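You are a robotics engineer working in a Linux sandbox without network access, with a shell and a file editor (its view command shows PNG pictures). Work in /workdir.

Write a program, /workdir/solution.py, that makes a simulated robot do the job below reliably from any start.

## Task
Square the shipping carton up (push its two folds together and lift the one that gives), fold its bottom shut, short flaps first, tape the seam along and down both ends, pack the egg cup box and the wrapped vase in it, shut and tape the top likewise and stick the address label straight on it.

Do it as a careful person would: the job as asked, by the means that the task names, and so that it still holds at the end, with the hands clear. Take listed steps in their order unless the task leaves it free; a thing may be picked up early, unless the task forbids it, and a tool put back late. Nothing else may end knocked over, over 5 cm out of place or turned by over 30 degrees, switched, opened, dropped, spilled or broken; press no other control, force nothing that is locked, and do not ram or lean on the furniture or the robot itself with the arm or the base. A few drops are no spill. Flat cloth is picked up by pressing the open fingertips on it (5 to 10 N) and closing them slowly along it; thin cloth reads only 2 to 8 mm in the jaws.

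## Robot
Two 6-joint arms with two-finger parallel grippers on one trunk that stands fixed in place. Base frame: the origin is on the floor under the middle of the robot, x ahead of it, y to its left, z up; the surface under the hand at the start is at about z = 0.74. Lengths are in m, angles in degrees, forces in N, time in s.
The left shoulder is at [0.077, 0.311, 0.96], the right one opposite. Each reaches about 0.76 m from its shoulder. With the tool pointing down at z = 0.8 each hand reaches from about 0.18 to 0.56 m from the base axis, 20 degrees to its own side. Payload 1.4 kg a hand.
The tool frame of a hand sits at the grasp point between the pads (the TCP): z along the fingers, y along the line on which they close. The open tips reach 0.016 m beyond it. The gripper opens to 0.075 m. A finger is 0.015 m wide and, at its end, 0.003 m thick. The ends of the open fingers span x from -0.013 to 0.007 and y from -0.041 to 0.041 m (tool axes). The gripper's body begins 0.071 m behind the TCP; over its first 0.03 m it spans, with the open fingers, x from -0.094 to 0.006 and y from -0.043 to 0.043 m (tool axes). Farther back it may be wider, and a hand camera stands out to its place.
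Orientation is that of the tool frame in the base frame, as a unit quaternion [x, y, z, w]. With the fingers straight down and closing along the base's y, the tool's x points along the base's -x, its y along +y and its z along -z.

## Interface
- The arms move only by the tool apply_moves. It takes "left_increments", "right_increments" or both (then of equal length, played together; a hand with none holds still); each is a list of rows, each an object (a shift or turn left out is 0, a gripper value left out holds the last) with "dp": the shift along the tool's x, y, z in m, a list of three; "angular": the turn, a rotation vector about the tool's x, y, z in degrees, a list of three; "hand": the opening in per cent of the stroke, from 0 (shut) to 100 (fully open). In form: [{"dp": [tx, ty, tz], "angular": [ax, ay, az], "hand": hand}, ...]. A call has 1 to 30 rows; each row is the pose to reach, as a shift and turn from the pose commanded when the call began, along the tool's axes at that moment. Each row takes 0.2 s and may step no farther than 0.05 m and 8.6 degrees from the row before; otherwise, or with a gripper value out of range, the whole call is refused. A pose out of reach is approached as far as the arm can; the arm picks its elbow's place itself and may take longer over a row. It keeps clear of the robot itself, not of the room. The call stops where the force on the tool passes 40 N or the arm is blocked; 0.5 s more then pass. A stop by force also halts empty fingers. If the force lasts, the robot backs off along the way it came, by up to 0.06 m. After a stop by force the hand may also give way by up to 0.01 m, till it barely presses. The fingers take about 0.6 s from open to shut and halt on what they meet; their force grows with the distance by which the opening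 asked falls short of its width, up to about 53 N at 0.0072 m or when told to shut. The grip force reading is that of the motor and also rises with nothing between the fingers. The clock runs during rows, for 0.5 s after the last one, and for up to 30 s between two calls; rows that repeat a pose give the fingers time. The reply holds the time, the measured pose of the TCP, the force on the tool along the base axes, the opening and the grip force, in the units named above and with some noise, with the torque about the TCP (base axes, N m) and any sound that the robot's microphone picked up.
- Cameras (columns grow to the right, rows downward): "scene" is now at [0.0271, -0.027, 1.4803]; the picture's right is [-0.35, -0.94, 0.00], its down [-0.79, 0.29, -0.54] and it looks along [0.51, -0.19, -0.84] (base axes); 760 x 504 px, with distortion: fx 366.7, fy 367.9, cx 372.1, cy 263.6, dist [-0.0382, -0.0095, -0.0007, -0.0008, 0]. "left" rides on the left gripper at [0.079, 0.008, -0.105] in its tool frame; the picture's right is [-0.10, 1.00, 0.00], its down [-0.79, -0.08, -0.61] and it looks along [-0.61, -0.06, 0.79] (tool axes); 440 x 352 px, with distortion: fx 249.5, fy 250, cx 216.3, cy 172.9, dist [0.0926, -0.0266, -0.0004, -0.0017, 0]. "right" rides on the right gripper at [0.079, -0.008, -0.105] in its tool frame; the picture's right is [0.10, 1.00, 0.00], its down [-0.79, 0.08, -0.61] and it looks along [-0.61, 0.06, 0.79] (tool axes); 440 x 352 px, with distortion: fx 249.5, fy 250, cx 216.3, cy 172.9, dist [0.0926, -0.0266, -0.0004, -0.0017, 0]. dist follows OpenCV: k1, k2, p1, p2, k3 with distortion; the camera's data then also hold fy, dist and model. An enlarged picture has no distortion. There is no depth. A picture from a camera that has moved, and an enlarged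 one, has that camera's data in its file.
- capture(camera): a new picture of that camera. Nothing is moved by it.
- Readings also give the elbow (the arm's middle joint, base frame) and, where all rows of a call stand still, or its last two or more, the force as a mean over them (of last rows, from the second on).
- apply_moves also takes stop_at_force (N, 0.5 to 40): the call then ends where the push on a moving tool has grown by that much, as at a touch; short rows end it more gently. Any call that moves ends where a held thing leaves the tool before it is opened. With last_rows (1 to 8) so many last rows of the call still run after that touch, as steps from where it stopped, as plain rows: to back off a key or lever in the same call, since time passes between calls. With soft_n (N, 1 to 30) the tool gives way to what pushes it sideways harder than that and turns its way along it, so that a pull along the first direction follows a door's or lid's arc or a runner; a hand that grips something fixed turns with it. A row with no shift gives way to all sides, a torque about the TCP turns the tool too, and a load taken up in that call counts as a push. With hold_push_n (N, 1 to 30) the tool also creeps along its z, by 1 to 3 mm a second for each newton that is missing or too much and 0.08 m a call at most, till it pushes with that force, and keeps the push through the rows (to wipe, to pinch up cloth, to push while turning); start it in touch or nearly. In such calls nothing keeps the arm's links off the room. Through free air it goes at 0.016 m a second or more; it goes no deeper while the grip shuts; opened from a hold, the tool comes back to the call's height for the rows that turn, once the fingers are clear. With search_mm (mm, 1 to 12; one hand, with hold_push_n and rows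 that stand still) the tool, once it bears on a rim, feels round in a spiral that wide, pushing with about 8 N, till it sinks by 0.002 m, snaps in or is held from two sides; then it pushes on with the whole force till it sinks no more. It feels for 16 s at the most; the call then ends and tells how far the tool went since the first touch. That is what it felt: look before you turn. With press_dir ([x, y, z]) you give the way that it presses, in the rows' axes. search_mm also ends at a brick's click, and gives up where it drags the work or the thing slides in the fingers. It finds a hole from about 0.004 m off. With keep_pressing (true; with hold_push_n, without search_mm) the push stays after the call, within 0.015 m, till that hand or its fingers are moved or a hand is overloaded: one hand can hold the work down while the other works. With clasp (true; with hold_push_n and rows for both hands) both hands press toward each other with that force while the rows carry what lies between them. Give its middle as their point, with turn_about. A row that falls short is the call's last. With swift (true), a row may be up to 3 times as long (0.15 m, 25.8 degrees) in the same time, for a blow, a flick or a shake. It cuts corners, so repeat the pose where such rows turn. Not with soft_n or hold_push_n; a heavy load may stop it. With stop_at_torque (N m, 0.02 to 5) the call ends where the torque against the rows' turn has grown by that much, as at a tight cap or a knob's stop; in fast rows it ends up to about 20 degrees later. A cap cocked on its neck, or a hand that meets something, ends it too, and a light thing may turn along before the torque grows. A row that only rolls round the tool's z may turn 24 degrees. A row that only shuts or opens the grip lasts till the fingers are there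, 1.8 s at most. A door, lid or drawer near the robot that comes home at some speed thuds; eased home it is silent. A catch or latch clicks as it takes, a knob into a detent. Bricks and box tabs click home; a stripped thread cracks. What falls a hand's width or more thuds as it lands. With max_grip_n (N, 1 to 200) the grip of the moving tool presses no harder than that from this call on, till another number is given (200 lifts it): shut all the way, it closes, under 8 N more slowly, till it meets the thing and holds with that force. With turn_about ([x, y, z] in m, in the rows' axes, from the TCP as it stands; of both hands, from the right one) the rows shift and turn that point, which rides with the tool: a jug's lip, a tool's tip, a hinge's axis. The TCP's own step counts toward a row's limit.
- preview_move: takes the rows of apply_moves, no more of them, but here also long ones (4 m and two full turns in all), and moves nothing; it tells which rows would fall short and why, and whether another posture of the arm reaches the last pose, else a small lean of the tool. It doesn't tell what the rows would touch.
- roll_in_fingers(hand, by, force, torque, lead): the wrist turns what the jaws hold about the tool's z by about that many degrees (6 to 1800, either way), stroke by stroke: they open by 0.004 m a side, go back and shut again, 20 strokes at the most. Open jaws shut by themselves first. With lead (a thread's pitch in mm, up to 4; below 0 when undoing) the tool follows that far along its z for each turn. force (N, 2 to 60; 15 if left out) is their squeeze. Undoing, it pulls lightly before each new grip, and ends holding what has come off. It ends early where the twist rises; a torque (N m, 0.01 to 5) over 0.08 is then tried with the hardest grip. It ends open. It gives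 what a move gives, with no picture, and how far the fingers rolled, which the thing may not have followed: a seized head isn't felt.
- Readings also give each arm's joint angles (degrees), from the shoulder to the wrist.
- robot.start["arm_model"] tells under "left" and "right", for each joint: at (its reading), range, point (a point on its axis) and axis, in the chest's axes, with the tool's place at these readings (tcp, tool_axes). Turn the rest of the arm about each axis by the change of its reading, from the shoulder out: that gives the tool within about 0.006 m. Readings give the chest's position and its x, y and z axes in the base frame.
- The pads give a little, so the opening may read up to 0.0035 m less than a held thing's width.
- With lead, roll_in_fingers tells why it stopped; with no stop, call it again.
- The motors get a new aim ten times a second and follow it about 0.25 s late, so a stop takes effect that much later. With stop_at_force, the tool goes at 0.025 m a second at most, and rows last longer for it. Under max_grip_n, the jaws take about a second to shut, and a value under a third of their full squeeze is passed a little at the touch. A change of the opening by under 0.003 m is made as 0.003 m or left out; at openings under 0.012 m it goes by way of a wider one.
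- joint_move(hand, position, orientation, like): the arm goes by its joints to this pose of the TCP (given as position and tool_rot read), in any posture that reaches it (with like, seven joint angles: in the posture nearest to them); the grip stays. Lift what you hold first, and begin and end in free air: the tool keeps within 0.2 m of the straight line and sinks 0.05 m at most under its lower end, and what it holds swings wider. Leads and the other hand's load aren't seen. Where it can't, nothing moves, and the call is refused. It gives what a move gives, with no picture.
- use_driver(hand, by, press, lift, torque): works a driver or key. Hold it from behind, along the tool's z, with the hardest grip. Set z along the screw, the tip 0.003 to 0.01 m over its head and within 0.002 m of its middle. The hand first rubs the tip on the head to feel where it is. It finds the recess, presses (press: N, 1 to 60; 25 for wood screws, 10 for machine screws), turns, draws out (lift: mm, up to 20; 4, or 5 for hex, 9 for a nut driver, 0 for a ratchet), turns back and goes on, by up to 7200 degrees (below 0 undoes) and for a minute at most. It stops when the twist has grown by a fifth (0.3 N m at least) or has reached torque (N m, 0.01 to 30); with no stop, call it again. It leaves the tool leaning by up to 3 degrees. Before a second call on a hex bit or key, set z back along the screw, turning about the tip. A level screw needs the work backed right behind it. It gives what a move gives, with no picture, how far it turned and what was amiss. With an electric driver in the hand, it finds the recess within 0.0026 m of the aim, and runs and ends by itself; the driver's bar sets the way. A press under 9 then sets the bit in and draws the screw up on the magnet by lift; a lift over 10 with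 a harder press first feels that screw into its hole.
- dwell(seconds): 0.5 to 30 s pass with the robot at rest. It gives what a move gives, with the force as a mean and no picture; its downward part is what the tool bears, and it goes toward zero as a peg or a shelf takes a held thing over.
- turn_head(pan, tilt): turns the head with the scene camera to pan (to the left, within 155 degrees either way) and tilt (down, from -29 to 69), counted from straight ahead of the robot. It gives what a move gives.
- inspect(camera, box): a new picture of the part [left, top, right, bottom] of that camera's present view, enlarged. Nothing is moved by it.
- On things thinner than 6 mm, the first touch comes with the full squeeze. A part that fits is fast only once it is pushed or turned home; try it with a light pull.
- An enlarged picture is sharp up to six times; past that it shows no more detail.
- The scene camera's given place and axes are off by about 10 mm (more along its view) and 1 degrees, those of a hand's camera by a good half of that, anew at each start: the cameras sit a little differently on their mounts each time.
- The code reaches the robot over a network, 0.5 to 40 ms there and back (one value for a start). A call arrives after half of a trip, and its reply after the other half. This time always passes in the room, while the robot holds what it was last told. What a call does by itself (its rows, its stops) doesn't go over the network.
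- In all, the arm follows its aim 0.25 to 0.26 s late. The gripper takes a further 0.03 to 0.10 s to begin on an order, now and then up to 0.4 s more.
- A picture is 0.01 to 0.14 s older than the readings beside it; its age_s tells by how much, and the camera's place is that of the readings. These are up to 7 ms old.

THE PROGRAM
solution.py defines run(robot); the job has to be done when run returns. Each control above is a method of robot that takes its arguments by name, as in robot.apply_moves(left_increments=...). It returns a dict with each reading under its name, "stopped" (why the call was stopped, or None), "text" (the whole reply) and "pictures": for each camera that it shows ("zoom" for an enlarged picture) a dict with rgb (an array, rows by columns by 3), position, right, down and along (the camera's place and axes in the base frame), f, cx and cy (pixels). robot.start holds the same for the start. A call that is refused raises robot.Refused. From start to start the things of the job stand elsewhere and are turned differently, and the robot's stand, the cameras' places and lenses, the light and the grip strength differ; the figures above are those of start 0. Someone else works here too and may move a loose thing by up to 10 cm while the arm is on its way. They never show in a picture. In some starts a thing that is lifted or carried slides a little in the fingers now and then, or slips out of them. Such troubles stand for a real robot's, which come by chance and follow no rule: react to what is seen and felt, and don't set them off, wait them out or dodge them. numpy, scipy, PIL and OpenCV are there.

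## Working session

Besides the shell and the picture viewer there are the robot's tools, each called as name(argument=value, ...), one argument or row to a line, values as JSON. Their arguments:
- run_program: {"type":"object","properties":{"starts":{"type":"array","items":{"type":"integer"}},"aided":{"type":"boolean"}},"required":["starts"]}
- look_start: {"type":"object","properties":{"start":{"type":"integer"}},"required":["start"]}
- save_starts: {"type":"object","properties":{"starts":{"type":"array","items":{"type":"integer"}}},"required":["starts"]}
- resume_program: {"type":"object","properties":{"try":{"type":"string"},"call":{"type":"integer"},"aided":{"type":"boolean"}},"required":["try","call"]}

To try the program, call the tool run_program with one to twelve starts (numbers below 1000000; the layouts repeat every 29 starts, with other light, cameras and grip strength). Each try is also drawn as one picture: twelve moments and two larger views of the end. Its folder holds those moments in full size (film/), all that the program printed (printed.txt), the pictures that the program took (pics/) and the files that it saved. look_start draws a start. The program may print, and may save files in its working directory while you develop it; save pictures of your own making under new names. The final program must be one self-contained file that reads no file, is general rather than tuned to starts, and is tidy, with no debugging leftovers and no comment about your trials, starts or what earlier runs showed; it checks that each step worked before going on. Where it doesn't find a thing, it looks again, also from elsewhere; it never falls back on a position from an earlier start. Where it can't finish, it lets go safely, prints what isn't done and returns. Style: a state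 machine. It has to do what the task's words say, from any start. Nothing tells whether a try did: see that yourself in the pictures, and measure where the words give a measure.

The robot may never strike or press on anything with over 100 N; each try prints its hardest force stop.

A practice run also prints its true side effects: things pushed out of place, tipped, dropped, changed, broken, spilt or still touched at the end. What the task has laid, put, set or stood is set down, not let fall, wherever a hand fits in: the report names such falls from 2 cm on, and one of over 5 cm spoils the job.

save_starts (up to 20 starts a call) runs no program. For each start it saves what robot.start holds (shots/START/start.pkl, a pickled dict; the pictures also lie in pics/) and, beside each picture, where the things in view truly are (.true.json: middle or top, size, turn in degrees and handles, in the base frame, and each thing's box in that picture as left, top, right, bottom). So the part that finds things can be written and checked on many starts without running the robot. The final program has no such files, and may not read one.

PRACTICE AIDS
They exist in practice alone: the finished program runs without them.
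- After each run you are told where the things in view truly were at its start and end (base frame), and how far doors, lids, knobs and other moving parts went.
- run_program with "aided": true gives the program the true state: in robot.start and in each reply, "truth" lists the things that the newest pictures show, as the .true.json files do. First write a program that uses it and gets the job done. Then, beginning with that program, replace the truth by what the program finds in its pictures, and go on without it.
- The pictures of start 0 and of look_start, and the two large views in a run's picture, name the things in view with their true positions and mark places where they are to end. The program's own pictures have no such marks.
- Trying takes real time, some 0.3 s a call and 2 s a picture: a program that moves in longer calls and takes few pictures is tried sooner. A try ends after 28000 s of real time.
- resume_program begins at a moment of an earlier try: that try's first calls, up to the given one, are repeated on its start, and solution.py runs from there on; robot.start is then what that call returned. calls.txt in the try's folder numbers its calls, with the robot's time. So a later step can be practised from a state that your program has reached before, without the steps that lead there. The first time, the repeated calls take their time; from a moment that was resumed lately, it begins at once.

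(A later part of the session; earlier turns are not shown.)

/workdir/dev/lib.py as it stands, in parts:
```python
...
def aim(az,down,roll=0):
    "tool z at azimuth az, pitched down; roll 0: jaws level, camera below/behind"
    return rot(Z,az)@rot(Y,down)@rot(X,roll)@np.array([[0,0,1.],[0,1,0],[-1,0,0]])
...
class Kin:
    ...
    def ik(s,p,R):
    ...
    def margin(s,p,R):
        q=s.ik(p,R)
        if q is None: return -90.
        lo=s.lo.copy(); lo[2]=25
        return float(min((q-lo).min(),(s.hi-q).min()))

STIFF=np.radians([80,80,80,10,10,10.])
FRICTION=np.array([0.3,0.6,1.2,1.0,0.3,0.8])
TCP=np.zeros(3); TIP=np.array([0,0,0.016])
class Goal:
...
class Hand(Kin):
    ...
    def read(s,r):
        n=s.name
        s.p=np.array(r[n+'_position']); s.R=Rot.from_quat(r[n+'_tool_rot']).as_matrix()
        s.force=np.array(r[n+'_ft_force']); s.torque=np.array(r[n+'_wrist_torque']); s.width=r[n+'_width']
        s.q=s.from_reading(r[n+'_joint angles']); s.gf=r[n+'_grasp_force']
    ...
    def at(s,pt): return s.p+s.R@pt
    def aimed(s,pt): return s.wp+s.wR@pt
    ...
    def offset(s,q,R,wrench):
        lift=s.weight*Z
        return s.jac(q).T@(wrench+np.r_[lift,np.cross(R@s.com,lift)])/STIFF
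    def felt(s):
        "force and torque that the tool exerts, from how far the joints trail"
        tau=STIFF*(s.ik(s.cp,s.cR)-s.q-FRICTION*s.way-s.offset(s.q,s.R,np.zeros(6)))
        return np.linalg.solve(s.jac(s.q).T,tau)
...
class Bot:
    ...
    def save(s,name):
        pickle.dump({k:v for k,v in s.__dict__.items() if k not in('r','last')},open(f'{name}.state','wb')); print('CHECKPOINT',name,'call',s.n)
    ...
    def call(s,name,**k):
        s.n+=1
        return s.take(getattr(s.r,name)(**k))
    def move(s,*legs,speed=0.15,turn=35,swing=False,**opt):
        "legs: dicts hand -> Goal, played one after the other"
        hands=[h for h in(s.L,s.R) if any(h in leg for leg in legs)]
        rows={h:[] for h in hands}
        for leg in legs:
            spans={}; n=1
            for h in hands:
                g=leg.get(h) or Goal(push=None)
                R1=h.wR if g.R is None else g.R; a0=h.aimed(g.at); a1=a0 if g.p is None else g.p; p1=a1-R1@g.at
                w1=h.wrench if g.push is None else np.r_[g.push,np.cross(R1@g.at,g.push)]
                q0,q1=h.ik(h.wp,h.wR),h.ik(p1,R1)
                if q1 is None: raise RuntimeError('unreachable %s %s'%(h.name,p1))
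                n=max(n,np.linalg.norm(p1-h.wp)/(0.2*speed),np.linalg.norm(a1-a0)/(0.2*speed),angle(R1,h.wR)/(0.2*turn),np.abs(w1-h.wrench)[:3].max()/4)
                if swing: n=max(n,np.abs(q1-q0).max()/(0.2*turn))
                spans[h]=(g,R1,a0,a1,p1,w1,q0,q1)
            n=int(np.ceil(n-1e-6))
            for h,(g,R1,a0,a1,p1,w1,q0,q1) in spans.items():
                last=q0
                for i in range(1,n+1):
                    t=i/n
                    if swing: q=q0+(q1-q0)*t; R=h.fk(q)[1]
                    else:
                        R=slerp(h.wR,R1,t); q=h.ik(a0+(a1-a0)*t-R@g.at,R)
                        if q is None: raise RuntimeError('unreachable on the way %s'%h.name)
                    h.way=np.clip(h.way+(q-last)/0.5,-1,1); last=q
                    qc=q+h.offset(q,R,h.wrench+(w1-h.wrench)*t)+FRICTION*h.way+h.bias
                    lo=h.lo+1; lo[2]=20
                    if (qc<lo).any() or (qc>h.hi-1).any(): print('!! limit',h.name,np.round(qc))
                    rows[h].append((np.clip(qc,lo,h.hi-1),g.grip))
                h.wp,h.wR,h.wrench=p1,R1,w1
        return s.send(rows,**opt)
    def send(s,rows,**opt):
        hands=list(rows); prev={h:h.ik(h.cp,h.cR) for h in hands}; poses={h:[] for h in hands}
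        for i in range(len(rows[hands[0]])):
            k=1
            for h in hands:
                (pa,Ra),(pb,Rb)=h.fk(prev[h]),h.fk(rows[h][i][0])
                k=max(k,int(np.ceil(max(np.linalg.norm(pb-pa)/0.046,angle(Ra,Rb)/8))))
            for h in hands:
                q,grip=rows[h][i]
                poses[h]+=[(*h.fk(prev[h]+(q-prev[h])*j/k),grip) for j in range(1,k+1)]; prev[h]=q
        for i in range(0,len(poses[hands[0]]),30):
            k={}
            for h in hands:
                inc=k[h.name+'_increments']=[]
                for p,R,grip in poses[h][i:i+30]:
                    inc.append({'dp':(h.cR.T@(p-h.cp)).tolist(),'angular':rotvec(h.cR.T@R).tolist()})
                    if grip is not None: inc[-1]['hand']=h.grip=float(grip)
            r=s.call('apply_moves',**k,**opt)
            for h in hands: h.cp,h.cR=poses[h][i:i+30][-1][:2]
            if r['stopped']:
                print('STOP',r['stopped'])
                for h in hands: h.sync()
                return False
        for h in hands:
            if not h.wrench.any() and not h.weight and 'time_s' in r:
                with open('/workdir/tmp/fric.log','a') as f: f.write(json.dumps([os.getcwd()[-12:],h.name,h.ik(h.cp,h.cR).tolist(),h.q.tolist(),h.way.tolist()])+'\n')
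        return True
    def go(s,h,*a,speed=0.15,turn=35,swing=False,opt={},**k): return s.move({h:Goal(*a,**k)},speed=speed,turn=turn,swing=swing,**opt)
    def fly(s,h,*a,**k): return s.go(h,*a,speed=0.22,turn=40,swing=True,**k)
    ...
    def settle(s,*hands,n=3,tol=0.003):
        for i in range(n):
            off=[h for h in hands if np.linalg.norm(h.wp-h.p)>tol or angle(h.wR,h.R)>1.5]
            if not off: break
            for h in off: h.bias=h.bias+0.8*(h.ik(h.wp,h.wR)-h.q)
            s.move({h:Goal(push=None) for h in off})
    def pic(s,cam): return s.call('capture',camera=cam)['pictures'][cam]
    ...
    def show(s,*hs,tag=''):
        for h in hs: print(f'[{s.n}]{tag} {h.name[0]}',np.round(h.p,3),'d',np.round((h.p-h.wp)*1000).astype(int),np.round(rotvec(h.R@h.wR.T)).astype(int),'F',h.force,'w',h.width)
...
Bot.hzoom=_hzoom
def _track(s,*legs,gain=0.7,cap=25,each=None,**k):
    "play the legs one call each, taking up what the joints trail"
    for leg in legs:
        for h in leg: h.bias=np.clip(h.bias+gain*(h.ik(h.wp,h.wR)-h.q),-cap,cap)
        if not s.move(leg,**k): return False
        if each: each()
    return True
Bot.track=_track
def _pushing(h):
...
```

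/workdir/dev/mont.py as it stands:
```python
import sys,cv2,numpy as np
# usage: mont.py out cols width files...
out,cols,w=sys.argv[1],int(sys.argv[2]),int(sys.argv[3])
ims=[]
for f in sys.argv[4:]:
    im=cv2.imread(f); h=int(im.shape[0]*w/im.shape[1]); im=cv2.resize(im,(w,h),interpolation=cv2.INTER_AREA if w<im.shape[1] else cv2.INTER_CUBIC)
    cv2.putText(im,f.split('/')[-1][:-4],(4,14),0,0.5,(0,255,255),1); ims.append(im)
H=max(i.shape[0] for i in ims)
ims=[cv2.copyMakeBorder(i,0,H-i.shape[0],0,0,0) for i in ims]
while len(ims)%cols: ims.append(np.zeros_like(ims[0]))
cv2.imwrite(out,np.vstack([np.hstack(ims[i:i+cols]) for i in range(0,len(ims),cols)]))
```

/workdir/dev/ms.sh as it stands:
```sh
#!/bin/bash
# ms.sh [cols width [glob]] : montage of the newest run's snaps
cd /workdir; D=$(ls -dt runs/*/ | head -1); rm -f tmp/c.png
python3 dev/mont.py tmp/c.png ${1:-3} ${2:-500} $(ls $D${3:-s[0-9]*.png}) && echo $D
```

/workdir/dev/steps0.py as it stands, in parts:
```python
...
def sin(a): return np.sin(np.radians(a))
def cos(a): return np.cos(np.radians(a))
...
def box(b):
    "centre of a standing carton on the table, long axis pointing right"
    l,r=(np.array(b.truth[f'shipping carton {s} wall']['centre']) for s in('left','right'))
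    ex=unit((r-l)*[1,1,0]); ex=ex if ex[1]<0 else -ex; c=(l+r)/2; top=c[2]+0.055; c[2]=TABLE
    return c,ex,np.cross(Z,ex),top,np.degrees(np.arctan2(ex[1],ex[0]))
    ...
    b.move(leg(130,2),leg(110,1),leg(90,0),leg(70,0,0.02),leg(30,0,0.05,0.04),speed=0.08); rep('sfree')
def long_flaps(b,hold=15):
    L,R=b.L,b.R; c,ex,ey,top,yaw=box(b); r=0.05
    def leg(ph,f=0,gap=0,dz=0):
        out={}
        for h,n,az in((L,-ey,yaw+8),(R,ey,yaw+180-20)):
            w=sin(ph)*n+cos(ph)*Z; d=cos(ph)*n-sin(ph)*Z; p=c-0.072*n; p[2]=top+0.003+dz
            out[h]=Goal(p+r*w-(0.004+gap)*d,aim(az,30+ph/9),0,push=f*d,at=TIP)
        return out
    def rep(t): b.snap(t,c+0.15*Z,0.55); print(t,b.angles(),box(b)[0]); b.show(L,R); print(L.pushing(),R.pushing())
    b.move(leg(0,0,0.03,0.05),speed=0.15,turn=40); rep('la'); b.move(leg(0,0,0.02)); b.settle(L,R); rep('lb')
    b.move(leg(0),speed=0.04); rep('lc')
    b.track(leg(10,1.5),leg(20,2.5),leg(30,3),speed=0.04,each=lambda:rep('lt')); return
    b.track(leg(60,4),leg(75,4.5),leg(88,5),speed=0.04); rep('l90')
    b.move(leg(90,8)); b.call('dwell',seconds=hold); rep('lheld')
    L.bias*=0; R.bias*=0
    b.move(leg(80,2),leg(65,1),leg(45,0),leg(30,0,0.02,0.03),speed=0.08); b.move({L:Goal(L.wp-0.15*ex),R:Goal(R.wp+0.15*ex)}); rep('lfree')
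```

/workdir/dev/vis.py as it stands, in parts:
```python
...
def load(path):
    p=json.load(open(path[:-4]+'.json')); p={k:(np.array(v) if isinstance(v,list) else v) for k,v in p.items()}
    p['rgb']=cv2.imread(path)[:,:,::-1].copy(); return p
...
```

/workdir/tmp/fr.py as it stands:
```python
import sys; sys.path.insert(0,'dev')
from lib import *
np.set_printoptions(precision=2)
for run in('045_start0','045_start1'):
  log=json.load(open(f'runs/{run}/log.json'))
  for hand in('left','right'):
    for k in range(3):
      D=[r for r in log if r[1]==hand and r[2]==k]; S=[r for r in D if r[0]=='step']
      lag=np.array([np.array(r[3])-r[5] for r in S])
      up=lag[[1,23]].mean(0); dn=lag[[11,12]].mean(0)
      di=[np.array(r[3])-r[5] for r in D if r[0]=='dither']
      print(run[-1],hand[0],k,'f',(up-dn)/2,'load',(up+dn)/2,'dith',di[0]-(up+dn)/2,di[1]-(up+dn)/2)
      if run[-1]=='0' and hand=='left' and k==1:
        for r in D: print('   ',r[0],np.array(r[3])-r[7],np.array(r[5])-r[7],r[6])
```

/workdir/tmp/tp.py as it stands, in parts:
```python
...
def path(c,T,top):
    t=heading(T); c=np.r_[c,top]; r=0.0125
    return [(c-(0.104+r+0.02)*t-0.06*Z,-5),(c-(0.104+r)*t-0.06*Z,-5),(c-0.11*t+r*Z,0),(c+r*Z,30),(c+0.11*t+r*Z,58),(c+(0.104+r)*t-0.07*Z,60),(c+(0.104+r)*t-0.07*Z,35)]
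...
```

```bash
cd /workdir; sed -i 's/r\[5\]/r[4]/g' tmp/fr.py; python3 tmp/fr.py | cut -c1-150; python3 -c "
import pickle
s=pickle.load(open('shots/0/start.pkl','rb')); print({k:v for k,v in s.items() if k.startswith('left')})"
```

```text
0 l 0 f [0.28 0.65 0.6  0.85 0.75 0.95] load [-0.13 -0.17  0.04 -0.32  0.15 -0.05] dith [ 0.33 -0.05  0.4  -0.2  -0.15  0.05] [ 0.13  0.05 -0.2   0.2 
0 l 1 f [0.3  0.93 1.05 0.55 0.87 0.7 ] load [-0.04 -0.48  0.43 -0.36  0.03  0.05] dith [ 0.1   0.38 -0.3   0.45 -0.12  0.15] [ 0.    0.18 -0.9   0.25
    step [-4. -4. -4. -4. -4. -4.] [-3.96 -2.9  -2.63 -3.19 -2.9  -3.  ] [-1.1, 0.1, -0.5]
    step [4. 4. 4. 4. 4. 4.] [3.54 3.5  2.67 3.51 3.2  2.9 ] [0.2, 0.5, 0.4]
    step [3.5 3.5 3.5 3.5 3.5 3.5] [3.34 3.5  2.87 3.51 3.2  3.  ] [0.5, 0.5, 1.1]
    step [3. 3. 3. 3. 3. 3.] [3.24 3.5  2.87 3.51 3.2  3.  ] [-0.7, 0.7, -0.1]
    step [2.5 2.5 2.5 2.5 2.5 2.5] [2.74 3.4  2.87 3.31 3.2  2.7 ] [-0.4, 0.8, -0.6]
    step [2. 2. 2. 2. 2. 2.] [2.14 3.4  1.87 3.21 2.9  2.5 ] [-0.7, 0.1, -0.8]
    step [1.5 1.5 1.5 1.5 1.5 1.5] [1.64 3.2  1.97 2.21 2.8  1.8 ] [-0.1, 0.2, -1.4]
    step [1. 1. 1. 1. 1. 1.] [1.14 2.8  1.47 1.91 1.9  1.4 ] [0.6, 0.3, -1.2]
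    step [0.5 0.5 0.5 0.5 0.5 0.5] [0.74 2.3  1.37 1.21 1.3  0.9 ] [-0.3, -0.8, -1.5]
    step [0. 0. 0. 0. 0. 0.] [ 0.24  2.2  -0.33  1.11  0.8   0.7 ] [0.1, -0.6, -0.5]
    step [-1. -1. -1. -1. -1. -1.] [-0.86  0.9  -0.73  0.11  0.1  -0.2 ] [0.6, 0.8, -0.5]
    step [-2. -2. -2. -2. -2. -2.] [-1.66 -0.4  -1.53 -1.19 -1.3  -1.5 ] [-0.7, 0.1, -1.5]
    step [-4. -4. -4. -4. -4. -4.] [-3.66 -2.8  -3.23 -2.99 -3.   -3.2 ] [-0.6, -0.4, -0.3]
    step [-3.5 -3.5 -3.5 -3.5 -3.5 -3.5] [-3.46 -2.8  -3.23 -3.29 -3.1  -3.3 ] [1.1, -0.3, 0.3]
    step [-3. -3. -3. -3. -3. -3.] [-3.16 -2.7  -3.23 -3.19 -3.1  -3.2 ] [-0.1, -0.1, 0.1]
    step [-2.5 -2.5 -2.5 -2.5 -2.5 -2.5] [-2.76 -2.7  -3.23 -2.99 -3.   -2.9 ] [0.4, -1.1, -0.6]
    step [-2. -2. -2. -2. -2. -2.] [-2.26 -2.7  -3.23 -2.59 -2.8  -2.7 ] [-0.1, 0.4, 0.7]
    step [-1.5 -1.5 -1.5 -1.5 -1.5 -1.5] [-1.76 -2.4  -2.43 -2.29 -2.2  -2.1 ] [-0.8, 0.3, 0.7]
    step [-1. -1. -1. -1. -1. -1.] [-1.26 -1.6  -2.43 -1.49 -1.9  -1.8 ] [0.3, -0.3, 0.6]
    step [-0.5 -0.5 -0.5 -0.5 -0.5 -0.5] [-0.86 -1.2  -1.83 -1.09 -1.3  -1.2 ] [-0.5, 0.3, 0.8]
    step [0. 0. 0. 0. 0. 0.] [-0.06 -0.5  -1.73 -0.19 -0.9  -0.7 ] [-0.1, -0.1, 0.8]
    step [1. 1. 1. 1. 1. 1.] [ 0.84  0.3  -0.03  0.31 -0.   -0.  ] [-0.6, -0.3, 0.4]
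    step [2. 2. 2. 2. 2. 2.] [1.84 1.1  1.07 1.11 0.9  1.2 ] [-0.8, 0.0, 1.0]
    step [4. 4. 4. 4. 4. 4.] [3.94 3.6  2.37 4.11 3.   3.6 ] [1.3, 0.4, 1.3]
    wait [4. 4. 4. 4. 4. 4.] [3.94 3.6  2.67 4.11 3.   3.6 ] [0.4, -0.2, 1.5]
    pre [4. 4. 4. 4. 4. 4.] [3.94 3.6  2.67 4.11 3.1  3.6 ] [1.1, -0.2, 0.4]
    plain [0. 0. 0. 0. 0. 0.] [0.34 1.6  0.27 1.31 0.7  1.  ] [-0.5, 0.2, -0.7]
    pre [4. 4. 4. 4. 4. 4.] [3.84 3.5  2.67 3.71 3.3  3.3 ] [0.7, -0.3, 0.9]
    dither [0. 0. 0. 0. 0. 0.] [-0.06  0.1  -0.13 -0.09  0.1  -0.2 ] [-0.7, 0.9, -0.3]
    pre [-4. -4. -4. -4. -4. -4.] [-3.76 -2.9  -3.73 -2.89 -3.2  -3.3 ] [-0.4, -0.6, -0.9]
    plain [0. 0. 0. 0. 0. 0.] [-0.06 -0.6  -1.03 -0.69 -0.9  -1.  ] [-0.1, -0.1, 0.0]
    pre [-4. -4. -4. -4. -4. -4.] [-3.96 -2.6  -4.03 -2.79 -3.1  -3.3 ] [-1.5, -0.9, -0.4]
    dither [0. 0. 0. 0. 0. 0.] [ 0.04  0.3   0.47  0.11 -0.   -0.2 ] [0.1, 0.1, 0.2]
0 l 2 f [0.23 1.13 0.8  0.9  0.65 0.8 ] load [ 0.06 -0.23 -0.02 -0.25  0.01  0.14] dith [-0.02 -0.13 -0.25  0.1   0.05  0.  ] [-0.02 -0.13 -0.15 -0.1 
0 r 0 f [0.05 0.65 0.77 0.83 0.85 0.75] load [ 0.05  0.03 -0.23 -0.1   0.05 -0.05] dith [-0.15 -0.15  0.27  0.08 -0.05 -0.05] [-0.35 -0.55  0.47  0.08
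0 r 1 f [0.12 1.13 0.63 0.9  1.02 0.78] load [ 0.11 -0.03 -0.45  0.14  0.07 -0.03] dith [-0.18 -0.37  0.87 -0.45  0.13  0.22] [-0.18 -0.27  0.27 -0.25
0 r 2 f [0.28 1.12 0.77 0.95 0.5  0.82] load [ 0.14 -0.38  0.11 -0.05 -0.06  0.13] dith [-0.18  0.62 -0.48  0.4   0.1  -0.17] [-0.28  0.02 -0.18  0.  
1 l 0 f [0.33 0.78 0.55 0.78 0.6  0.85] load [-0.03 -0.15 -0.11 -0.05  0.2   0.1 ] dith [ 0.03  0.13  0.05  0.03 -0.1  -0.2 ] [ 0.13  0.23 -0.05  0.03
1 l 1 f [0.1  1.15 0.6  0.85 1.02 0.87] load [ 0.06 -0.1  -0.22 -0.01 -0.07  0.08] dith [0.   0.   0.25 0.2  0.18 0.03] [ 0.   -0.1  -0.05  0.3   0.08
1 l 2 f [0.18 1.05 0.87 0.83 0.62 0.83] load [ 0.06 -0.31 -0.04 -0.13 -0.07  0.17] dith [-0.12  0.25 -0.03 -0.32  0.22 -0.13] [-0.12  0.05 -0.23  0.08
1 r 0 f [0.35 0.83 0.67 0.73 0.75 0.8 ] load [-0.   -0.05 -0.13 -0.1   0.05  0.05] dith [-0.1  -0.37  0.07  0.08  0.05 -0.15] [ 0.   -0.67  0.47 -0.02
1 r 1 f [0.2  1.28 0.63 0.92 1.1  0.7 ] load [ 0.14 -0.43  0.2  -0.28  0.05  0.2 ] dith [-0.    0.13  0.02 -0.12  0.05  0.1 ] [-0.1  -0.37  0.32  0.18
1 r 2 f [0.08 1.25 0.75 0.93 0.95 0.67] load [ 0.09 -0.16 -0.17 -0.18 -0.01  0.03] dith [-0.13  0.2  -0.1  -0.07 -0.15 -0.07] [-0.23 -0.1   0.1   0.03
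{'left_position': [0.2655, 0.4573, 1.0144], 'left_tool_rot': [-0.006, 1.0, 0.003, 0.0], 'left_ft_force': [-0.1, 0.5, 0.8], 'left_wrist_torque': [-0.01, -0.01, -0.01], 'left_width': 0.075, 'left_grasp_force': 0.0, 'left_joint angles': [-32.2, 5.4, 0.0, 91.2, 83.4, 90.2, -31.5], 'left_elbow': [0.0982, 0.324, 1.2231]}
```

```bash
cd /workdir; python3 - <<'E'
s=open('/workdir/dev/lib.py').read()
s=s.replace("FRICTION=np.array([0.3,0.6,1.2,1.0,0.3,0.8])","FRICTION=np.array([0.2,1.0,0.7,0.8,0.75,0.75])")
s=s.replace("""                last=q0
""","""                last=q0 if getattr(h,'origin',None) is None else h.origin; h.origin=None
""")
s=s.replace("h.way=np.clip(h.way+(q-last)/0.5,-1,1)","h.way=np.clip(h.way+(q-last)/0.4,-1,1)")
s=s.replace("""            r=s.call('apply_moves',**k,**opt)
""","""            for h in hands: h.before=h.q
            r=s.call('apply_moves',**k,**opt)
            for h in hands: h.short=len(poses[h])-i<=6
""")
i=s.index("        for h in hands:\n            if not h.wrench.any() and not h.weight and 'time_s'"); j=s.index("        return True\n    def go")
s=s[:i]+s[j:]
s=s.replace("""            for h in off: h.bias=h.bias+0.8*(h.ik(h.wp,h.wR)-h.q)
""","""            for h in off: h.observe()
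""")
s=s.replace("""        for h in leg: h.bias=np.clip(h.bias+gain*(h.ik(h.wp,h.wR)-h.q),-cap,cap)
""","""        for h in leg: h.observe(gain)
""")
s=s.replace("""    def felt(s):""","""    def observe(s,gain=0.8):
        "split the joints' lag into friction and load, and start the next move from where they are"
        lag=s.ik(s.cp,s.cR)-s.q-s.offset(s.q,s.R,s.wrench); step=s.q-getattr(s,'before',s.q)
        if not getattr(s,'short',False): step=np.where(np.abs(s.way)>0.99,s.way,0)
        s.bias=np.where(np.abs(step)>0.3,s.bias+gain*(lag-FRICTION*np.sign(step)-s.bias),np.clip(s.bias,lag-FRICTION,lag+FRICTION))
        s.way=np.clip((lag-s.bias)/FRICTION,-1,1); s.origin=s.q; s.before=s.q; s.short=True
    def felt(s):""")
open('/workdir/dev/lib.py','w').write(s)
s=open('/workdir/dev/steps0.py').read()
j=s.index('def long_flaps')
new='''def long_flaps(b,hold=15):
    L,R=b.L,b.R; c,ex,ey,top,yaw=box(b)
    def leg(ph,f=0,gap=0,dz=0):
        out={}; r=np.interp(ph,[0,45],[0.032,0.04])
        for h,n,az,lead,s in((L,-ey,yaw-5,0.012,0.012),(R,ey,yaw+180-30,0.004,0)):
            w=sin(ph)*n+cos(ph)*Z; d=cos(ph)*n-sin(ph)*Z; p=c-0.072*n+s*ex; p[2]=top+0.003+dz
            out[h]=Goal(p+r*w-(0.004+(lead-0.004)*cos(ph)+gap)*d,aim(az,38),0,push=f*d,at=TIP)
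        return out
    def rep(t): b.snap(t,c+0.15*Z,0.55); print(t,b.angles(),box(b)[0]); b.show(L,R); print(L.pushing(),R.pushing())
    L.bias*=0; R.bias*=0
    b.move(leg(0,0,0.035,0.06),speed=0.15,turn=40); b.move(leg(0,0,0.025)); b.settle(L,R); rep('lb')
    b.track(leg(0,0,0.01),leg(0),speed=0.04); rep('lc')
    b.track(leg(10,1.5),leg(20,2.5),leg(30,3),leg(45,3.5),speed=0.04); rep('l45')
    b.track(leg(60,4),leg(75,4.5),leg(85,5),speed=0.04); rep('l90')
    b.call('dwell',seconds=hold)
    L.bias*=0; R.bias*=0
    b.move(leg(75,2),leg(60,1),leg(45,0),leg(30,0,0.02,0.03),speed=0.08); b.move({L:Goal(L.wp-0.15*ex+0.03*Z),R:Goal(R.wp+0.15*ex+0.03*Z)}); rep('lfree')
'''
open('/workdir/dev/steps0.py','w').write(s[:j]+new)
E
cat > dev/exp.py <<'E'
from lib import *
from steps0 import *
def run(robot):
    b=Bot(robot,'/workdir/runs/042_start0/shorts.state'); L,R=b.L,b.R
    long_flaps(b); b.save('longs')
E
python3 dev/dry.py 2>&1 | grep  '^line\|dry\|Err'
```

```text
  File "/workdir/dev/dry.py", line 28, in <module>
    exp.run(Fake()); print('dry ok')
    if q1 is None: raise RuntimeError('unreachable %s %s'%(h.name,p1))
RuntimeError: unreachable left [0.5358 0.0243 1.0239]
```

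```bash
cd /workdir; cat > tmp/m.py <<'E'
import sys; sys.path.insert(0,'dev')
from lib import *
L=Hand('left')
for p in([0.52,0.03,0.955],[0.52,0.1,0.955],[0.46,0.03,0.955],[0.46,0.12,0.955]):
  print(p)
  for pitch in(25,38,50,60,70):
    print('  pitch',pitch,[int(L.margin(np.array(p)-aim(az,pitch)@TIP,aim(az,pitch))) for az in(-30,-45,-60,-70,-80,-90,-100,-110)])
E
python3 tmp/m.py
```

```text
[0.52, 0.03, 0.955]
  pitch 25 [61, 63, 52, 42, 33, 26, 12, -90]
  pitch 38 [71, 69, 59, 51, 44, 28, -90, -90]
  pitch 50 [51, 49, 43, 36, 25, 5, -90, -90]
  pitch 60 [28, 26, 19, 10, -90, -90, -90, -90]
  pitch 70 [-90, -90, -90, -90, -90, -90, -90, -90]
[0.52, 0.1, 0.955]
  pitch 25 [53, 57, 44, 35, 28, 23, -10, -90]
  pitch 38 [69, 66, 53, 46, 38, 19, -9, -90]
  pitch 50 [57, 53, 44, 36, 24, 10, -90, -90]
  pitch 60 [38, 34, 28, 21, 12, -1, -90, -90]
  pitch 70 [15, 12, 4, -90, -90, -90, -90, -90]
[0.46, 0.03, 0.955]
  pitch 25 [48, 49, 55, 44, 35, 27, 23, -1]
  pitch 38 [64, 65, 62, 53, 46, 40, 23, 1]
  pitch 50 [58, 57, 52, 46, 38, 28, 15, 0]
  pitch 60 [40, 39, 35, 31, 25, 17, 8, -4]
  pitch 70 [20, 20, 17, 14, 9, 4, -3, -90]
[0.46, 0.12, 0.955]
  pitch 25 [39, 43, 43, 34, 27, 23, 4, -22]
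  pitch 38 [54, 57, 52, 45, 40, 27, 9, -9]
  pitch 50 [60, 57, 49, 42, 33, 22, 9, -3]
  pitch 60 [44, 41, 36, 31, 24, 16, 8, -1]
  pitch 70 [27, 26, 22, 19, 15, 10, 5, 0]
```

```bash
cd /workdir; sed -i 's/(L,-ey,yaw-5,0.012,0.012)/(L,-ey,yaw,0.012,0.012)/; s/aim(az,38),0,push=f\*d/aim(az,35),0,push=f*d/' dev/steps0.py; python3 dev/dry.py 2>&1 | grep  '^line\|dry\|Err'
```

```text
line 156 left margin 6 [0.4865 0.1716 1.0362] [ -2.  34.  57.  82. -55.  80.]
dry ok
```

resume_program(
  try="042_start0",
  call=173,
  aided=true,
)

```text
start 0: the program ran to its end; ended at 386 s after 22 calls; force stops 0; side effects: none; picture: runs/046_start0/film.png
truly, at the start (base frame, m): shipping carton middle [0.418, -0.008, 0.742], turned -100.0 degrees; egg cup box middle [0.435, 0.176, 0.763], turned -57.0 degrees; shipping carton inside top [0.372, 0.001, 0.813], turned -100.0 degrees; wrapped vase middle [0.605, 0.137, 0.762], turned 7.0 degrees; address label middle [0.317, -0.351, 0.815], turned -76.0 degrees; shipping carton back bottom flap middle [0.305, -0.129, 0.751], turned to 0.0 degrees (shut 90.0, open 0.0); shipping carton back wall middle [0.393, -0.146, 0.751], turned to 178.0 degrees (shut 90.0, open 0.0); shipping carton front bottom flap middle [0.331, 0.008, 0.742], turned to 0.0 degrees (shut 90.0, open 0.0); shipping carton left bottom flap middle [0.34, 0.037, 0.748], turned to 0.0 degrees (shut 90.0, open 0.0); shipping carton back top flap middle [0.48, -0.162, 0.751], turned to 0.0 degrees (shut 90.0, open 0.0); label feeder middle [0.342, -0.344, 0.777], turned -76.0 degrees; shipping carton left wall middle [0.424, 0.022, 0.748], turned to 2.0 degrees (shut 90.0, open 0.0); shipping carton front top flap middle [0.506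, -0.024, 0.742], turned to 0.0 degrees (shut 90.0, open 0.0); shipping carton left top flap middle [0.507, 0.006, 0.748], turned to 0.0 degrees (shut 90.0, open 0.0); red tape gun middle [0.593, -0.413, 0.769], turned 114.0 degrees
truly, at the end (base frame, m): shipping carton middle [0.301, 0.003, 0.864], turned -81.0 degrees; egg cup box middle [0.322, 0.5, 0.763], turned -35.0 degrees; shipping carton inside top [0.372, 0.014, 0.911], turned -81.0 degrees; wrapped vase middle [0.516, 0.472, 0.762], turned 25.0 degrees; address label middle [0.317, -0.351, 0.815], turned -76.0 degrees; shipping carton right bottom flap middle [0.384, -0.054, 0.913], turned to 89.8 degrees (shut 90.0, open 0.0); shipping carton front bottom flap middle [0.324, 0.007, 0.945], turned to 39.6 degrees (shut 90.0, open 0.0); shipping carton back bottom flap middle [0.435, 0.017, 0.952], turned to 14.2 degrees (shut 90.0, open 0.0); shipping carton right wall middle [0.388, -0.09, 0.864], turned to 87.2 degrees (shut 90.0, open 0.0); shipping carton left bottom flap middle [0.361, 0.076, 0.913], turned to 90.8 degrees (shut 90.0, open 0.0); shipping carton left wall middle [0.357, 0.112, 0.864], turned to 87.2 degrees (shut 90.0, open 0.0); shipping carton back wall middle [0.444, 0.018, 0.864], turned to 92.8 degrees (shut 90.0, open 0.0); shipping carton right top flap middle [0.388, -0.09, 0.779], turned to -0.0 degrees (shut 90.0, open 0.0); shipping carton left top flap middle [0.357, 0.112, 0.779], turned to -0.0 degrees (shut 90.0, open 0.0); shipping carton front top flap middle [0.302, 0.004, 0.775], turned to 1.9 degrees (shut 90.0, open 0.0); label feeder middle [0.342, -0.344, 0.777], turned -76.0 degrees
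truly, parts that move: shipping carton back bottom flap turns from 90 (shut) to 0 (open) degrees: 0 at the start, -1.4 to 30.9 on the way, 14.2 at the end; shipping carton back wall turns from 90 (shut) to 0 (open) degrees: 178 at the start, 92.7 to 178 on the way, 92.8 at the end; shipping carton front bottom flap turns from 90 (shut) to 0 (open) degrees: 0 at the start, -1.5 to 67.9 on the way, 39.6 at the end; shipping carton left bottom flap turns from 90 (shut) to 0 (open) degrees: 0 at the start, 0 to 95.5 on the way, 90.8 at the end; shipping carton back top flap turns from 90 (shut) to 0 (open) degrees: 0 at the start, -3.9 to 1.2 on the way, -1.1 at the end; shipping carton left wall turns from 90 (shut) to 0 (open) degrees: 2 at the start, 2 to 87.3 on the way, 87.2 at the end; shipping carton front top flap turns from 90 (shut) to 0 (open) degrees: 0 at the start, -0.6 to 8.2 on the way, 1.9 at the end; shipping carton left top flap turns from 90 (shut) to 0 (open) degrees: 0 at the start, 0 to 0 on the way, -0 at the end
lb back B=-1 front B=-1 left B=95 left wall=87 right B=96 [0.416  0.0155 0.74  ]
[179] l [0.525 0.025 0.963] d [1 1 0] [0 0 0] F [ 0.6 -0.4 -1.9] w 0.0
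[179] r [ 0.31  -0.004  0.963] d [ 1 -1  0] [0 0 0] F [-1.6 -1.9 -0.7] w 0.0
[0.1389 0.9617 0.8909] [-0.7086 -1.4621  0.2268]
lc back B=0 front B=0 left B=94 left wall=87 right B=94 [0.4125 0.0155 0.74  ]
[182] l [0.504 0.022 0.966] d [4 0 3] [ 0 -1  0] F [ 3.2 -0.2  0.5] w 0.0
[182] r [0.333 0.    0.964] d [-1  2  0] [0 0 1] F [-1.5 -1.6 -0.3] w 0.0
[0.23   0.949  0.2244] [ 0.0052 -1.9309  0.0454]
l45 back B=24 front B=22 left B=94 left wall=87 right B=94 [0.413  0.0175 0.74  ]
[187] l [0.472 0.024 0.961] d [ 5  4 -5] [ 1 -1  1] F [7.4 1.4 0. ] w 0.0
[187] r [0.357 0.    0.961] d [-7  0 -1] [0 1 0] F [-8.8 -2.8  3.4] w 0.0
[-4.3245  1.0235  0.3181] [ 5.8305  0.1716 -4.1311]
l90 back B=30 front B=67 left B=94 left wall=87 right B=94 [0.402 0.015 0.74 ]
[191] l [0.458 0.014 0.954] d [ 9 -5 14] [-1 -4  0] F [4.3 2.6 7.7] w 0.0
[191] r [0.384 0.003 0.942] d [6 2 4] [ 1 -2  0] F [-1.4 -1.1  7.2] w 0.0
[-5.0948 -1.9388 -6.1604] [ 2.565  -1.9571 -5.0027]
lfree back B=14 front B=39 left B=90 left wall=87 right B=89 [0.3725 0.011  0.74  ]
[195] l [0.488 0.173 1.04 ] d [2 1 1] [0 0 1] F [-3.1  0.5 -1. ] w 0.0
[195] r [ 0.35  -0.154  1.038] d [ 4 -3  2] [ 1 -1 -1] F [ 0.1  0.  -0.2] w 0.0
[-0.6783 -0.2228 -0.2165] [-0.6976 -0.9898 -1.0551]
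CHECKPOINT longs call 195
```

```bash
cd /workdir; dev/ms.sh 3 500
```

```text
runs/046_start0/
```

View /workdir/tmp/c.png

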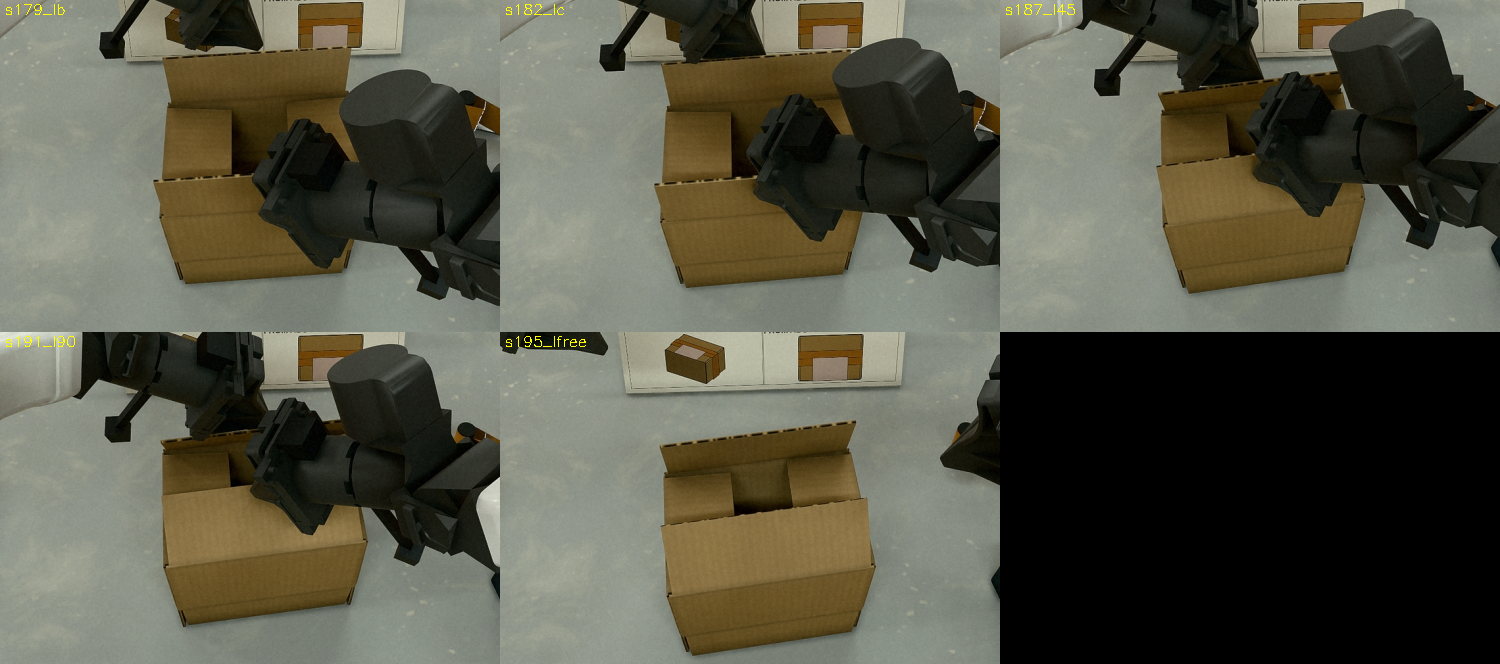

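```bash
cd /workdir; python3 - <<'E'
s=open('/workdir/dev/steps0.py').read()
j=s.index('def long_flaps')
new='''def long_flaps(b,hold=10):
    L,R=b.L,b.R; c,ex,ey,top,yaw=box(b)
    def on(h,ph,f=0,gap=0,r=0.048,dz=0):
        n,az,lead,s=(-ey,yaw,0.008,0.008) if h is L else (ey,yaw+180-30,0.004,0)
        w=sin(ph)*n+cos(ph)*Z; d=cos(ph)*n-sin(ph)*Z; p=c-0.072*n+s*ex; p[2]=top+0.003+dz
        return Goal(p+r*w-(0.004+(lead-0.004)*cos(ph)+gap)*d,aim(az,35),0,push=f*d,at=TIP)
    def rep(t): b.snap(t,c+0.15*Z,0.55); print(t,b.angles(),box(b)[0]); b.show(L,R); print(L.pushing(),R.pushing())
    L.bias*=0; R.bias*=0
    b.move({L:on(L,0,0,0.03,0.09),R:on(R,0,0,0.035,0.09)},speed=0.15,turn=40); b.move({L:on(L,0,0,0.025),R:on(R,0,0,0.025,0.02)}); b.settle(L,R)
    b.track(*[{L:on(L,0,0,g),R:on(R,0,0,g,0.02)} for g in(0.01,0)],speed=0.04)
    b.track(*[{L:on(L,a,f),R:on(R,0,f*cos(a),0,0.02)} for a,f in((8,2),(18,3),(30,3.5),(45,4))],speed=0.04); rep('l45')
    b.track(*[{L:on(L,a,f),R:on(R,0,f*cos(a),0,0.02)} for a,f in((60,4),(75,4.5),(88,5))],speed=0.04); rep('l90')
    b.move({L:on(L,88,14),R:on(R,0,0,0.015,0.02)},{R:on(R,0,0,0.015)}); R.bias*=0; b.settle(R)
    b.track(*[{R:on(R,a,f)} for a,f in((0,0),(8,2),(18,3),(30,3.5),(45,4))],speed=0.04); rep('r45')
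    b.track(*[{R:on(R,a,f)} for a,f in((60,4),(75,4.5),(88,5))],speed=0.04); b.move({R:on(R,88,10)}); rep('r90')
    b.call('dwell',seconds=hold)
    L.bias*=0; R.bias*=0
    b.move(*[{h:on(h,*k) for h in(L,R)} for k in((80,2),(65,1),(50,0),(35,0,0.02,0.07))],speed=0.08); b.move({L:Goal(L.wp-0.13*ex+0.02*Z),R:Goal(R.wp+0.15*ex+0.03*Z)}); rep('lfree')
'''
open('/workdir/dev/steps0.py','w').write(s[:j]+new)
E
python3 dev/dry.py 2>&1 | grep  '^line\|dry\|Err'
```

```text
dry ok
```

resume_program(
  try="042_start0",
  call=173,
  aided=true,
)

```text
start 0: the program ran to its end; ended at 392 s after 31 calls; force stops 0; side effects: none; picture: runs/047_start0/film.png
truly, at the start (base frame, m): shipping carton middle [0.418, -0.008, 0.742], turned -100.0 degrees; egg cup box middle [0.435, 0.176, 0.763], turned -57.0 degrees; shipping carton inside top [0.372, 0.001, 0.813], turned -100.0 degrees; wrapped vase middle [0.605, 0.137, 0.762], turned 7.0 degrees; address label middle [0.317, -0.351, 0.815], turned -76.0 degrees; shipping carton back bottom flap middle [0.305, -0.129, 0.751], turned to 0.0 degrees (shut 90.0, open 0.0); shipping carton back wall middle [0.393, -0.146, 0.751], turned to 178.0 degrees (shut 90.0, open 0.0); shipping carton front bottom flap middle [0.331, 0.008, 0.742], turned to 0.0 degrees (shut 90.0, open 0.0); shipping carton left bottom flap middle [0.34, 0.037, 0.748], turned to 0.0 degrees (shut 90.0, open 0.0); shipping carton back top flap middle [0.48, -0.162, 0.751], turned to 0.0 degrees (shut 90.0, open 0.0); label feeder middle [0.342, -0.344, 0.777], turned -76.0 degrees; shipping carton left wall middle [0.424, 0.022, 0.748], turned to 2.0 degrees (shut 90.0, open 0.0); shipping carton front top flap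 middle [0.506, -0.024, 0.742], turned to 0.0 degrees (shut 90.0, open 0.0); shipping carton left top flap middle [0.507, 0.006, 0.748], turned to 0.0 degrees (shut 90.0, open 0.0); red tape gun middle [0.593, -0.413, 0.769], turned 114.0 degrees
truly, at the end (base frame, m): shipping carton middle [0.31, 0.006, 0.864], turned -78.0 degrees; egg cup box middle [0.322, 0.5, 0.763], turned -35.0 degrees; shipping carton inside top [0.38, 0.021, 0.911], turned -78.0 degrees; wrapped vase middle [0.516, 0.472, 0.762], turned 25.0 degrees; address label middle [0.317, -0.351, 0.815], turned -76.0 degrees; shipping carton back bottom flap middle [0.44, 0.027, 0.951], turned to 20.0 degrees (shut 90.0, open 0.0); shipping carton left bottom flap middle [0.365, 0.082, 0.913], turned to 90.8 degrees (shut 90.0, open 0.0); shipping carton right bottom flap middle [0.396, -0.047, 0.913], turned to 89.8 degrees (shut 90.0, open 0.0); shipping carton left wall middle [0.36, 0.117, 0.864], turned to 87.2 degrees (shut 90.0, open 0.0); shipping carton right wall middle [0.403, -0.082, 0.864], turned to 87.2 degrees (shut 90.0, open 0.0); shipping carton front bottom flap middle [0.337, 0.012, 0.939], turned to 51.6 degrees (shut 90.0, open 0.0); shipping carton back wall middle [0.452, 0.03, 0.864], turned to 92.8 degrees (shut 90.0, open 0.0); shipping carton left top flap middle [0.36, 0.117, 0.779], turned to -0.0 degrees (shut 90.0, open 0.0); shipping carton right top flap middle [0.402, -0.082, 0.779], turned to -0.0 degrees (shut 90.0, open 0.0); shipping carton front top flap middle [0.311, 0.006, 0.775], turned to 1.7 degrees (shut 90.0, open 0.0); label feeder middle [0.342, -0.344, 0.777], turned -76.0 degrees
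truly, parts that move: shipping carton back bottom flap turns from 90 (shut) to 0 (open) degrees: 0 at the start, -1.4 to 42 on the way, 20 at the end; shipping carton back wall turns from 90 (shut) to 0 (open) degrees: 178 at the start, 91.9 to 178 on the way, 92.8 at the end; shipping carton front bottom flap turns from 90 (shut) to 0 (open) degrees: 0 at the start, -1.5 to 88.5 on the way, 51.6 at the end; shipping carton left bottom flap turns from 90 (shut) to 0 (open) degrees: 0 at the start, 0 to 95.5 on the way, 90.8 at the end; shipping carton back top flap turns from 90 (shut) to 0 (open) degrees: 0 at the start, -4.1 to 4.7 on the way, -1.2 at the end; shipping carton left wall turns from 90 (shut) to 0 (open) degrees: 2 at the start, 2 to 88.1 on the way, 87.2 at the end; shipping carton front top flap turns from 90 (shut) to 0 (open) degrees: 0 at the start, 0 to 5.2 on the way, 1.7 at the end; shipping carton left top flap turns from 90 (shut) to 0 (open) degrees: 0 at the start, 0 to 0 on the way, -0 at the end
l45 back B=21 front B=4 left B=93 left wall=87 right B=93 [0.4095 0.0165 0.74  ]
[184] l [0.464 0.024 0.976] d [5 1 6] [ 0 -2  0] F [5.8 0.9 3.6] w 0.0
[184] r [ 0.335 -0.002  0.952] d [1 0 1] [0 0 0] F [-1.2 -0.3  0.7] w 0.0
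[-3.1105 -0.3895 -4.0104] [ 2.8053 -0.8213 -0.4718]
l90 back B=42 front B=4 left B=93 left wall=87 right B=93 [0.4065 0.0155 0.74  ]
[188] l [0.455 0.021 0.949] d [15 -2 12] [-1 -4  1] F [ 4.4  1.3 10. ] w 0.0
[188] r [ 0.332 -0.001  0.951] d [-2  1  0] [0 0 0] F [-0.1  0.9  1.1] w 0.0
[-3.6529  0.0003 -9.0441] [ 1.1503 -1.0378 -1.0581]
STOP stopped in row 4 (left hand): the arm was blocked; the commanded pose is now the measured one
r45 back B=39 front B=18 left B=90 left wall=87 right B=89 [0.42   0.0215 0.74  ]
[195] l [0.477 0.027 0.946] d [22  7  5] [ 1 -5  2] F [3.8 1.6 1.1] w 0.0
[195] r [0.363 0.    0.964] d [-7  0 -4] [0 2 0] F [-8.1 -3.1  2. ] w 0.0
[-3.6513 -0.3076  0.2668] [ 5.639   1.0309 -1.4536]
r90 back B=38 front B=80 left B=90 left wall=87 right B=89 [0.4165 0.0215 0.74  ]
[200] l [0.474 0.026 0.947] d [19  6  6] [ 0 -5  2] F [1.1 1.6 4.1] w 0.0
[200] r [ 0.396 -0.003  0.928] d [10 -5 -9] [-1 -2 -2] F [-0.9 -0.4  5.5] w 0.0
[-2.94   -0.3283 -0.0653] [-0.6147 -2.7715 -4.2257]
lfree back B=20 front B=51 left B=90 left wall=87 right B=89 [0.3815 0.0175 0.74  ]
[204] l [0.459 0.156 1.018] d [-1  2 -7] [2 2 1] F [-1.5 -0.6 -1.1] w 0.0
[204] r [ 0.373 -0.15   1.032] d [ 4 -1  0] [ 0 -1 -1] F [ 0.   0.1 -1. ] w 0.0
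[ 0.214  -0.131   1.8844] [-1.4572 -0.5025  0.6203]
CHECKPOINT longs call 204
```

```bash
cd /workdir; dev/ms.sh 3 500
```

```text
runs/047_start0/
```

View /workdir/tmp/c.png

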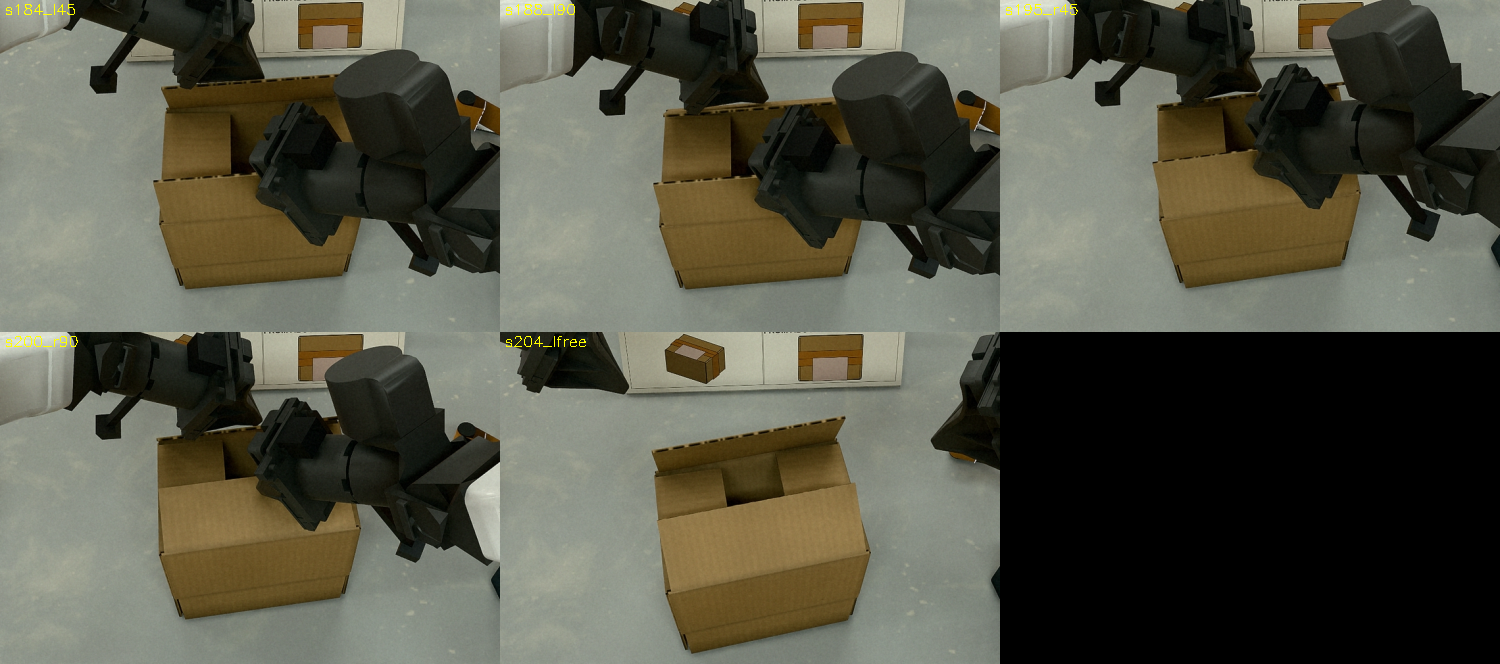

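```bash
cd /workdir; python3 - <<'E'
s=open('/workdir/dev/lib.py').read()
i=s.index('def _track'); j=s.index('Bot.track=')
s=s[:i]+'''def _track(s,*legs,gain=0.8,tol=0.005,tries=1,each=None,**k):
    "play the legs one call each, taking up what the joints trail"
    for leg in legs:
        for i in range(tries):
            for h in leg: h.observe(gain)
            if not s.move(leg,**k): return False
            if all(np.linalg.norm(h.at(g.at)-h.aimed(g.at))<tol for h,g in leg.items()): break
        if each: each()
    return True
'''+s[j:]
open('/workdir/dev/lib.py','w').write(s)
s=open('/workdir/dev/steps0.py').read()
j=s.index('def long_flaps')
new='''def long_flaps(b,hold=10):
    L,R=b.L,b.R; c,ex,ey,top,yaw=box(b)
    def on(h,x,z,f=0):
        n,az,s=(-ey,yaw,0.004) if h is L else (ey,yaw+180-30,0)
        ph=max(0,np.degrees(np.arctan2(x,z))); p=c+(x-0.075)*n+s*ex; p[2]=top+0.005+z
        return Goal(p,aim(az,35+ph/9*(h is L)),0,push=f*(cos(ph)*n-sin(ph)*Z),at=TIP)
    def rep(t): b.snap(t,c+0.15*Z,0.55); print(t,b.angles(),box(b)[0]); b.show(L,R); print(L.pushing(),R.pushing())
    L.bias*=0; R.bias*=0
    b.move({L:on(L,-0.035,0.09),R:on(R,-0.035,0.09)},speed=0.15,turn=40); b.move({L:on(L,-0.03,0.046),R:on(R,-0.025,0.018)}); b.settle(L,R)
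    b.track(*[{L:on(L,g-0.005,0.046),R:on(R,g,0.018)} for g in(-0.01,0)],speed=0.04)
    arc=[(0.008,0.046,2),(0.02,0.046,3),(0.033,0.043,4),(0.045,0.035,4),(0.054,0.024,4.5),(0.058,0.012,5),(0.058,0.002,5)]
    for part in(arc[:4],arc[4:]):
        b.track(*[{L:on(L,x,z,f),R:on(R,0,0.018,f*z/np.hypot(x,z))} for x,z,f in part],speed=0.04,tries=3); rep('l')
    b.move({L:on(L,0.055,0,10),R:on(R,-0.015,0.018)},{R:on(R,-0.015,0.046)}); R.bias*=0; b.settle(R)
    for part in([(0,0.046,0)]+arc[:4],arc[4:]):
        b.track(*[{R:on(R,x*0.95,z,f)} for x,z,f in part],speed=0.04,tries=2); rep('r')
    b.move({R:on(R,0.052,0,8)})
    b.call('dwell',seconds=hold)
    L.bias*=0; R.bias*=0
    b.move(*[{h:on(h,*k) for h in(L,R)} for k in((0.05,0.012,2),(0.045,0.03,0),(0.035,0.07))],speed=0.08); b.move({L:Goal(L.wp-0.13*ex+0.02*Z),R:Goal(R.wp+0.15*ex+0.03*Z)}); rep('lfree')
'''
open('/workdir/dev/steps0.py','w').write(s[:j]+new)
E
python3 dev/dry.py 2>&1 | grep  '^line\|dry\|Err'
```

```text
dry ok
```

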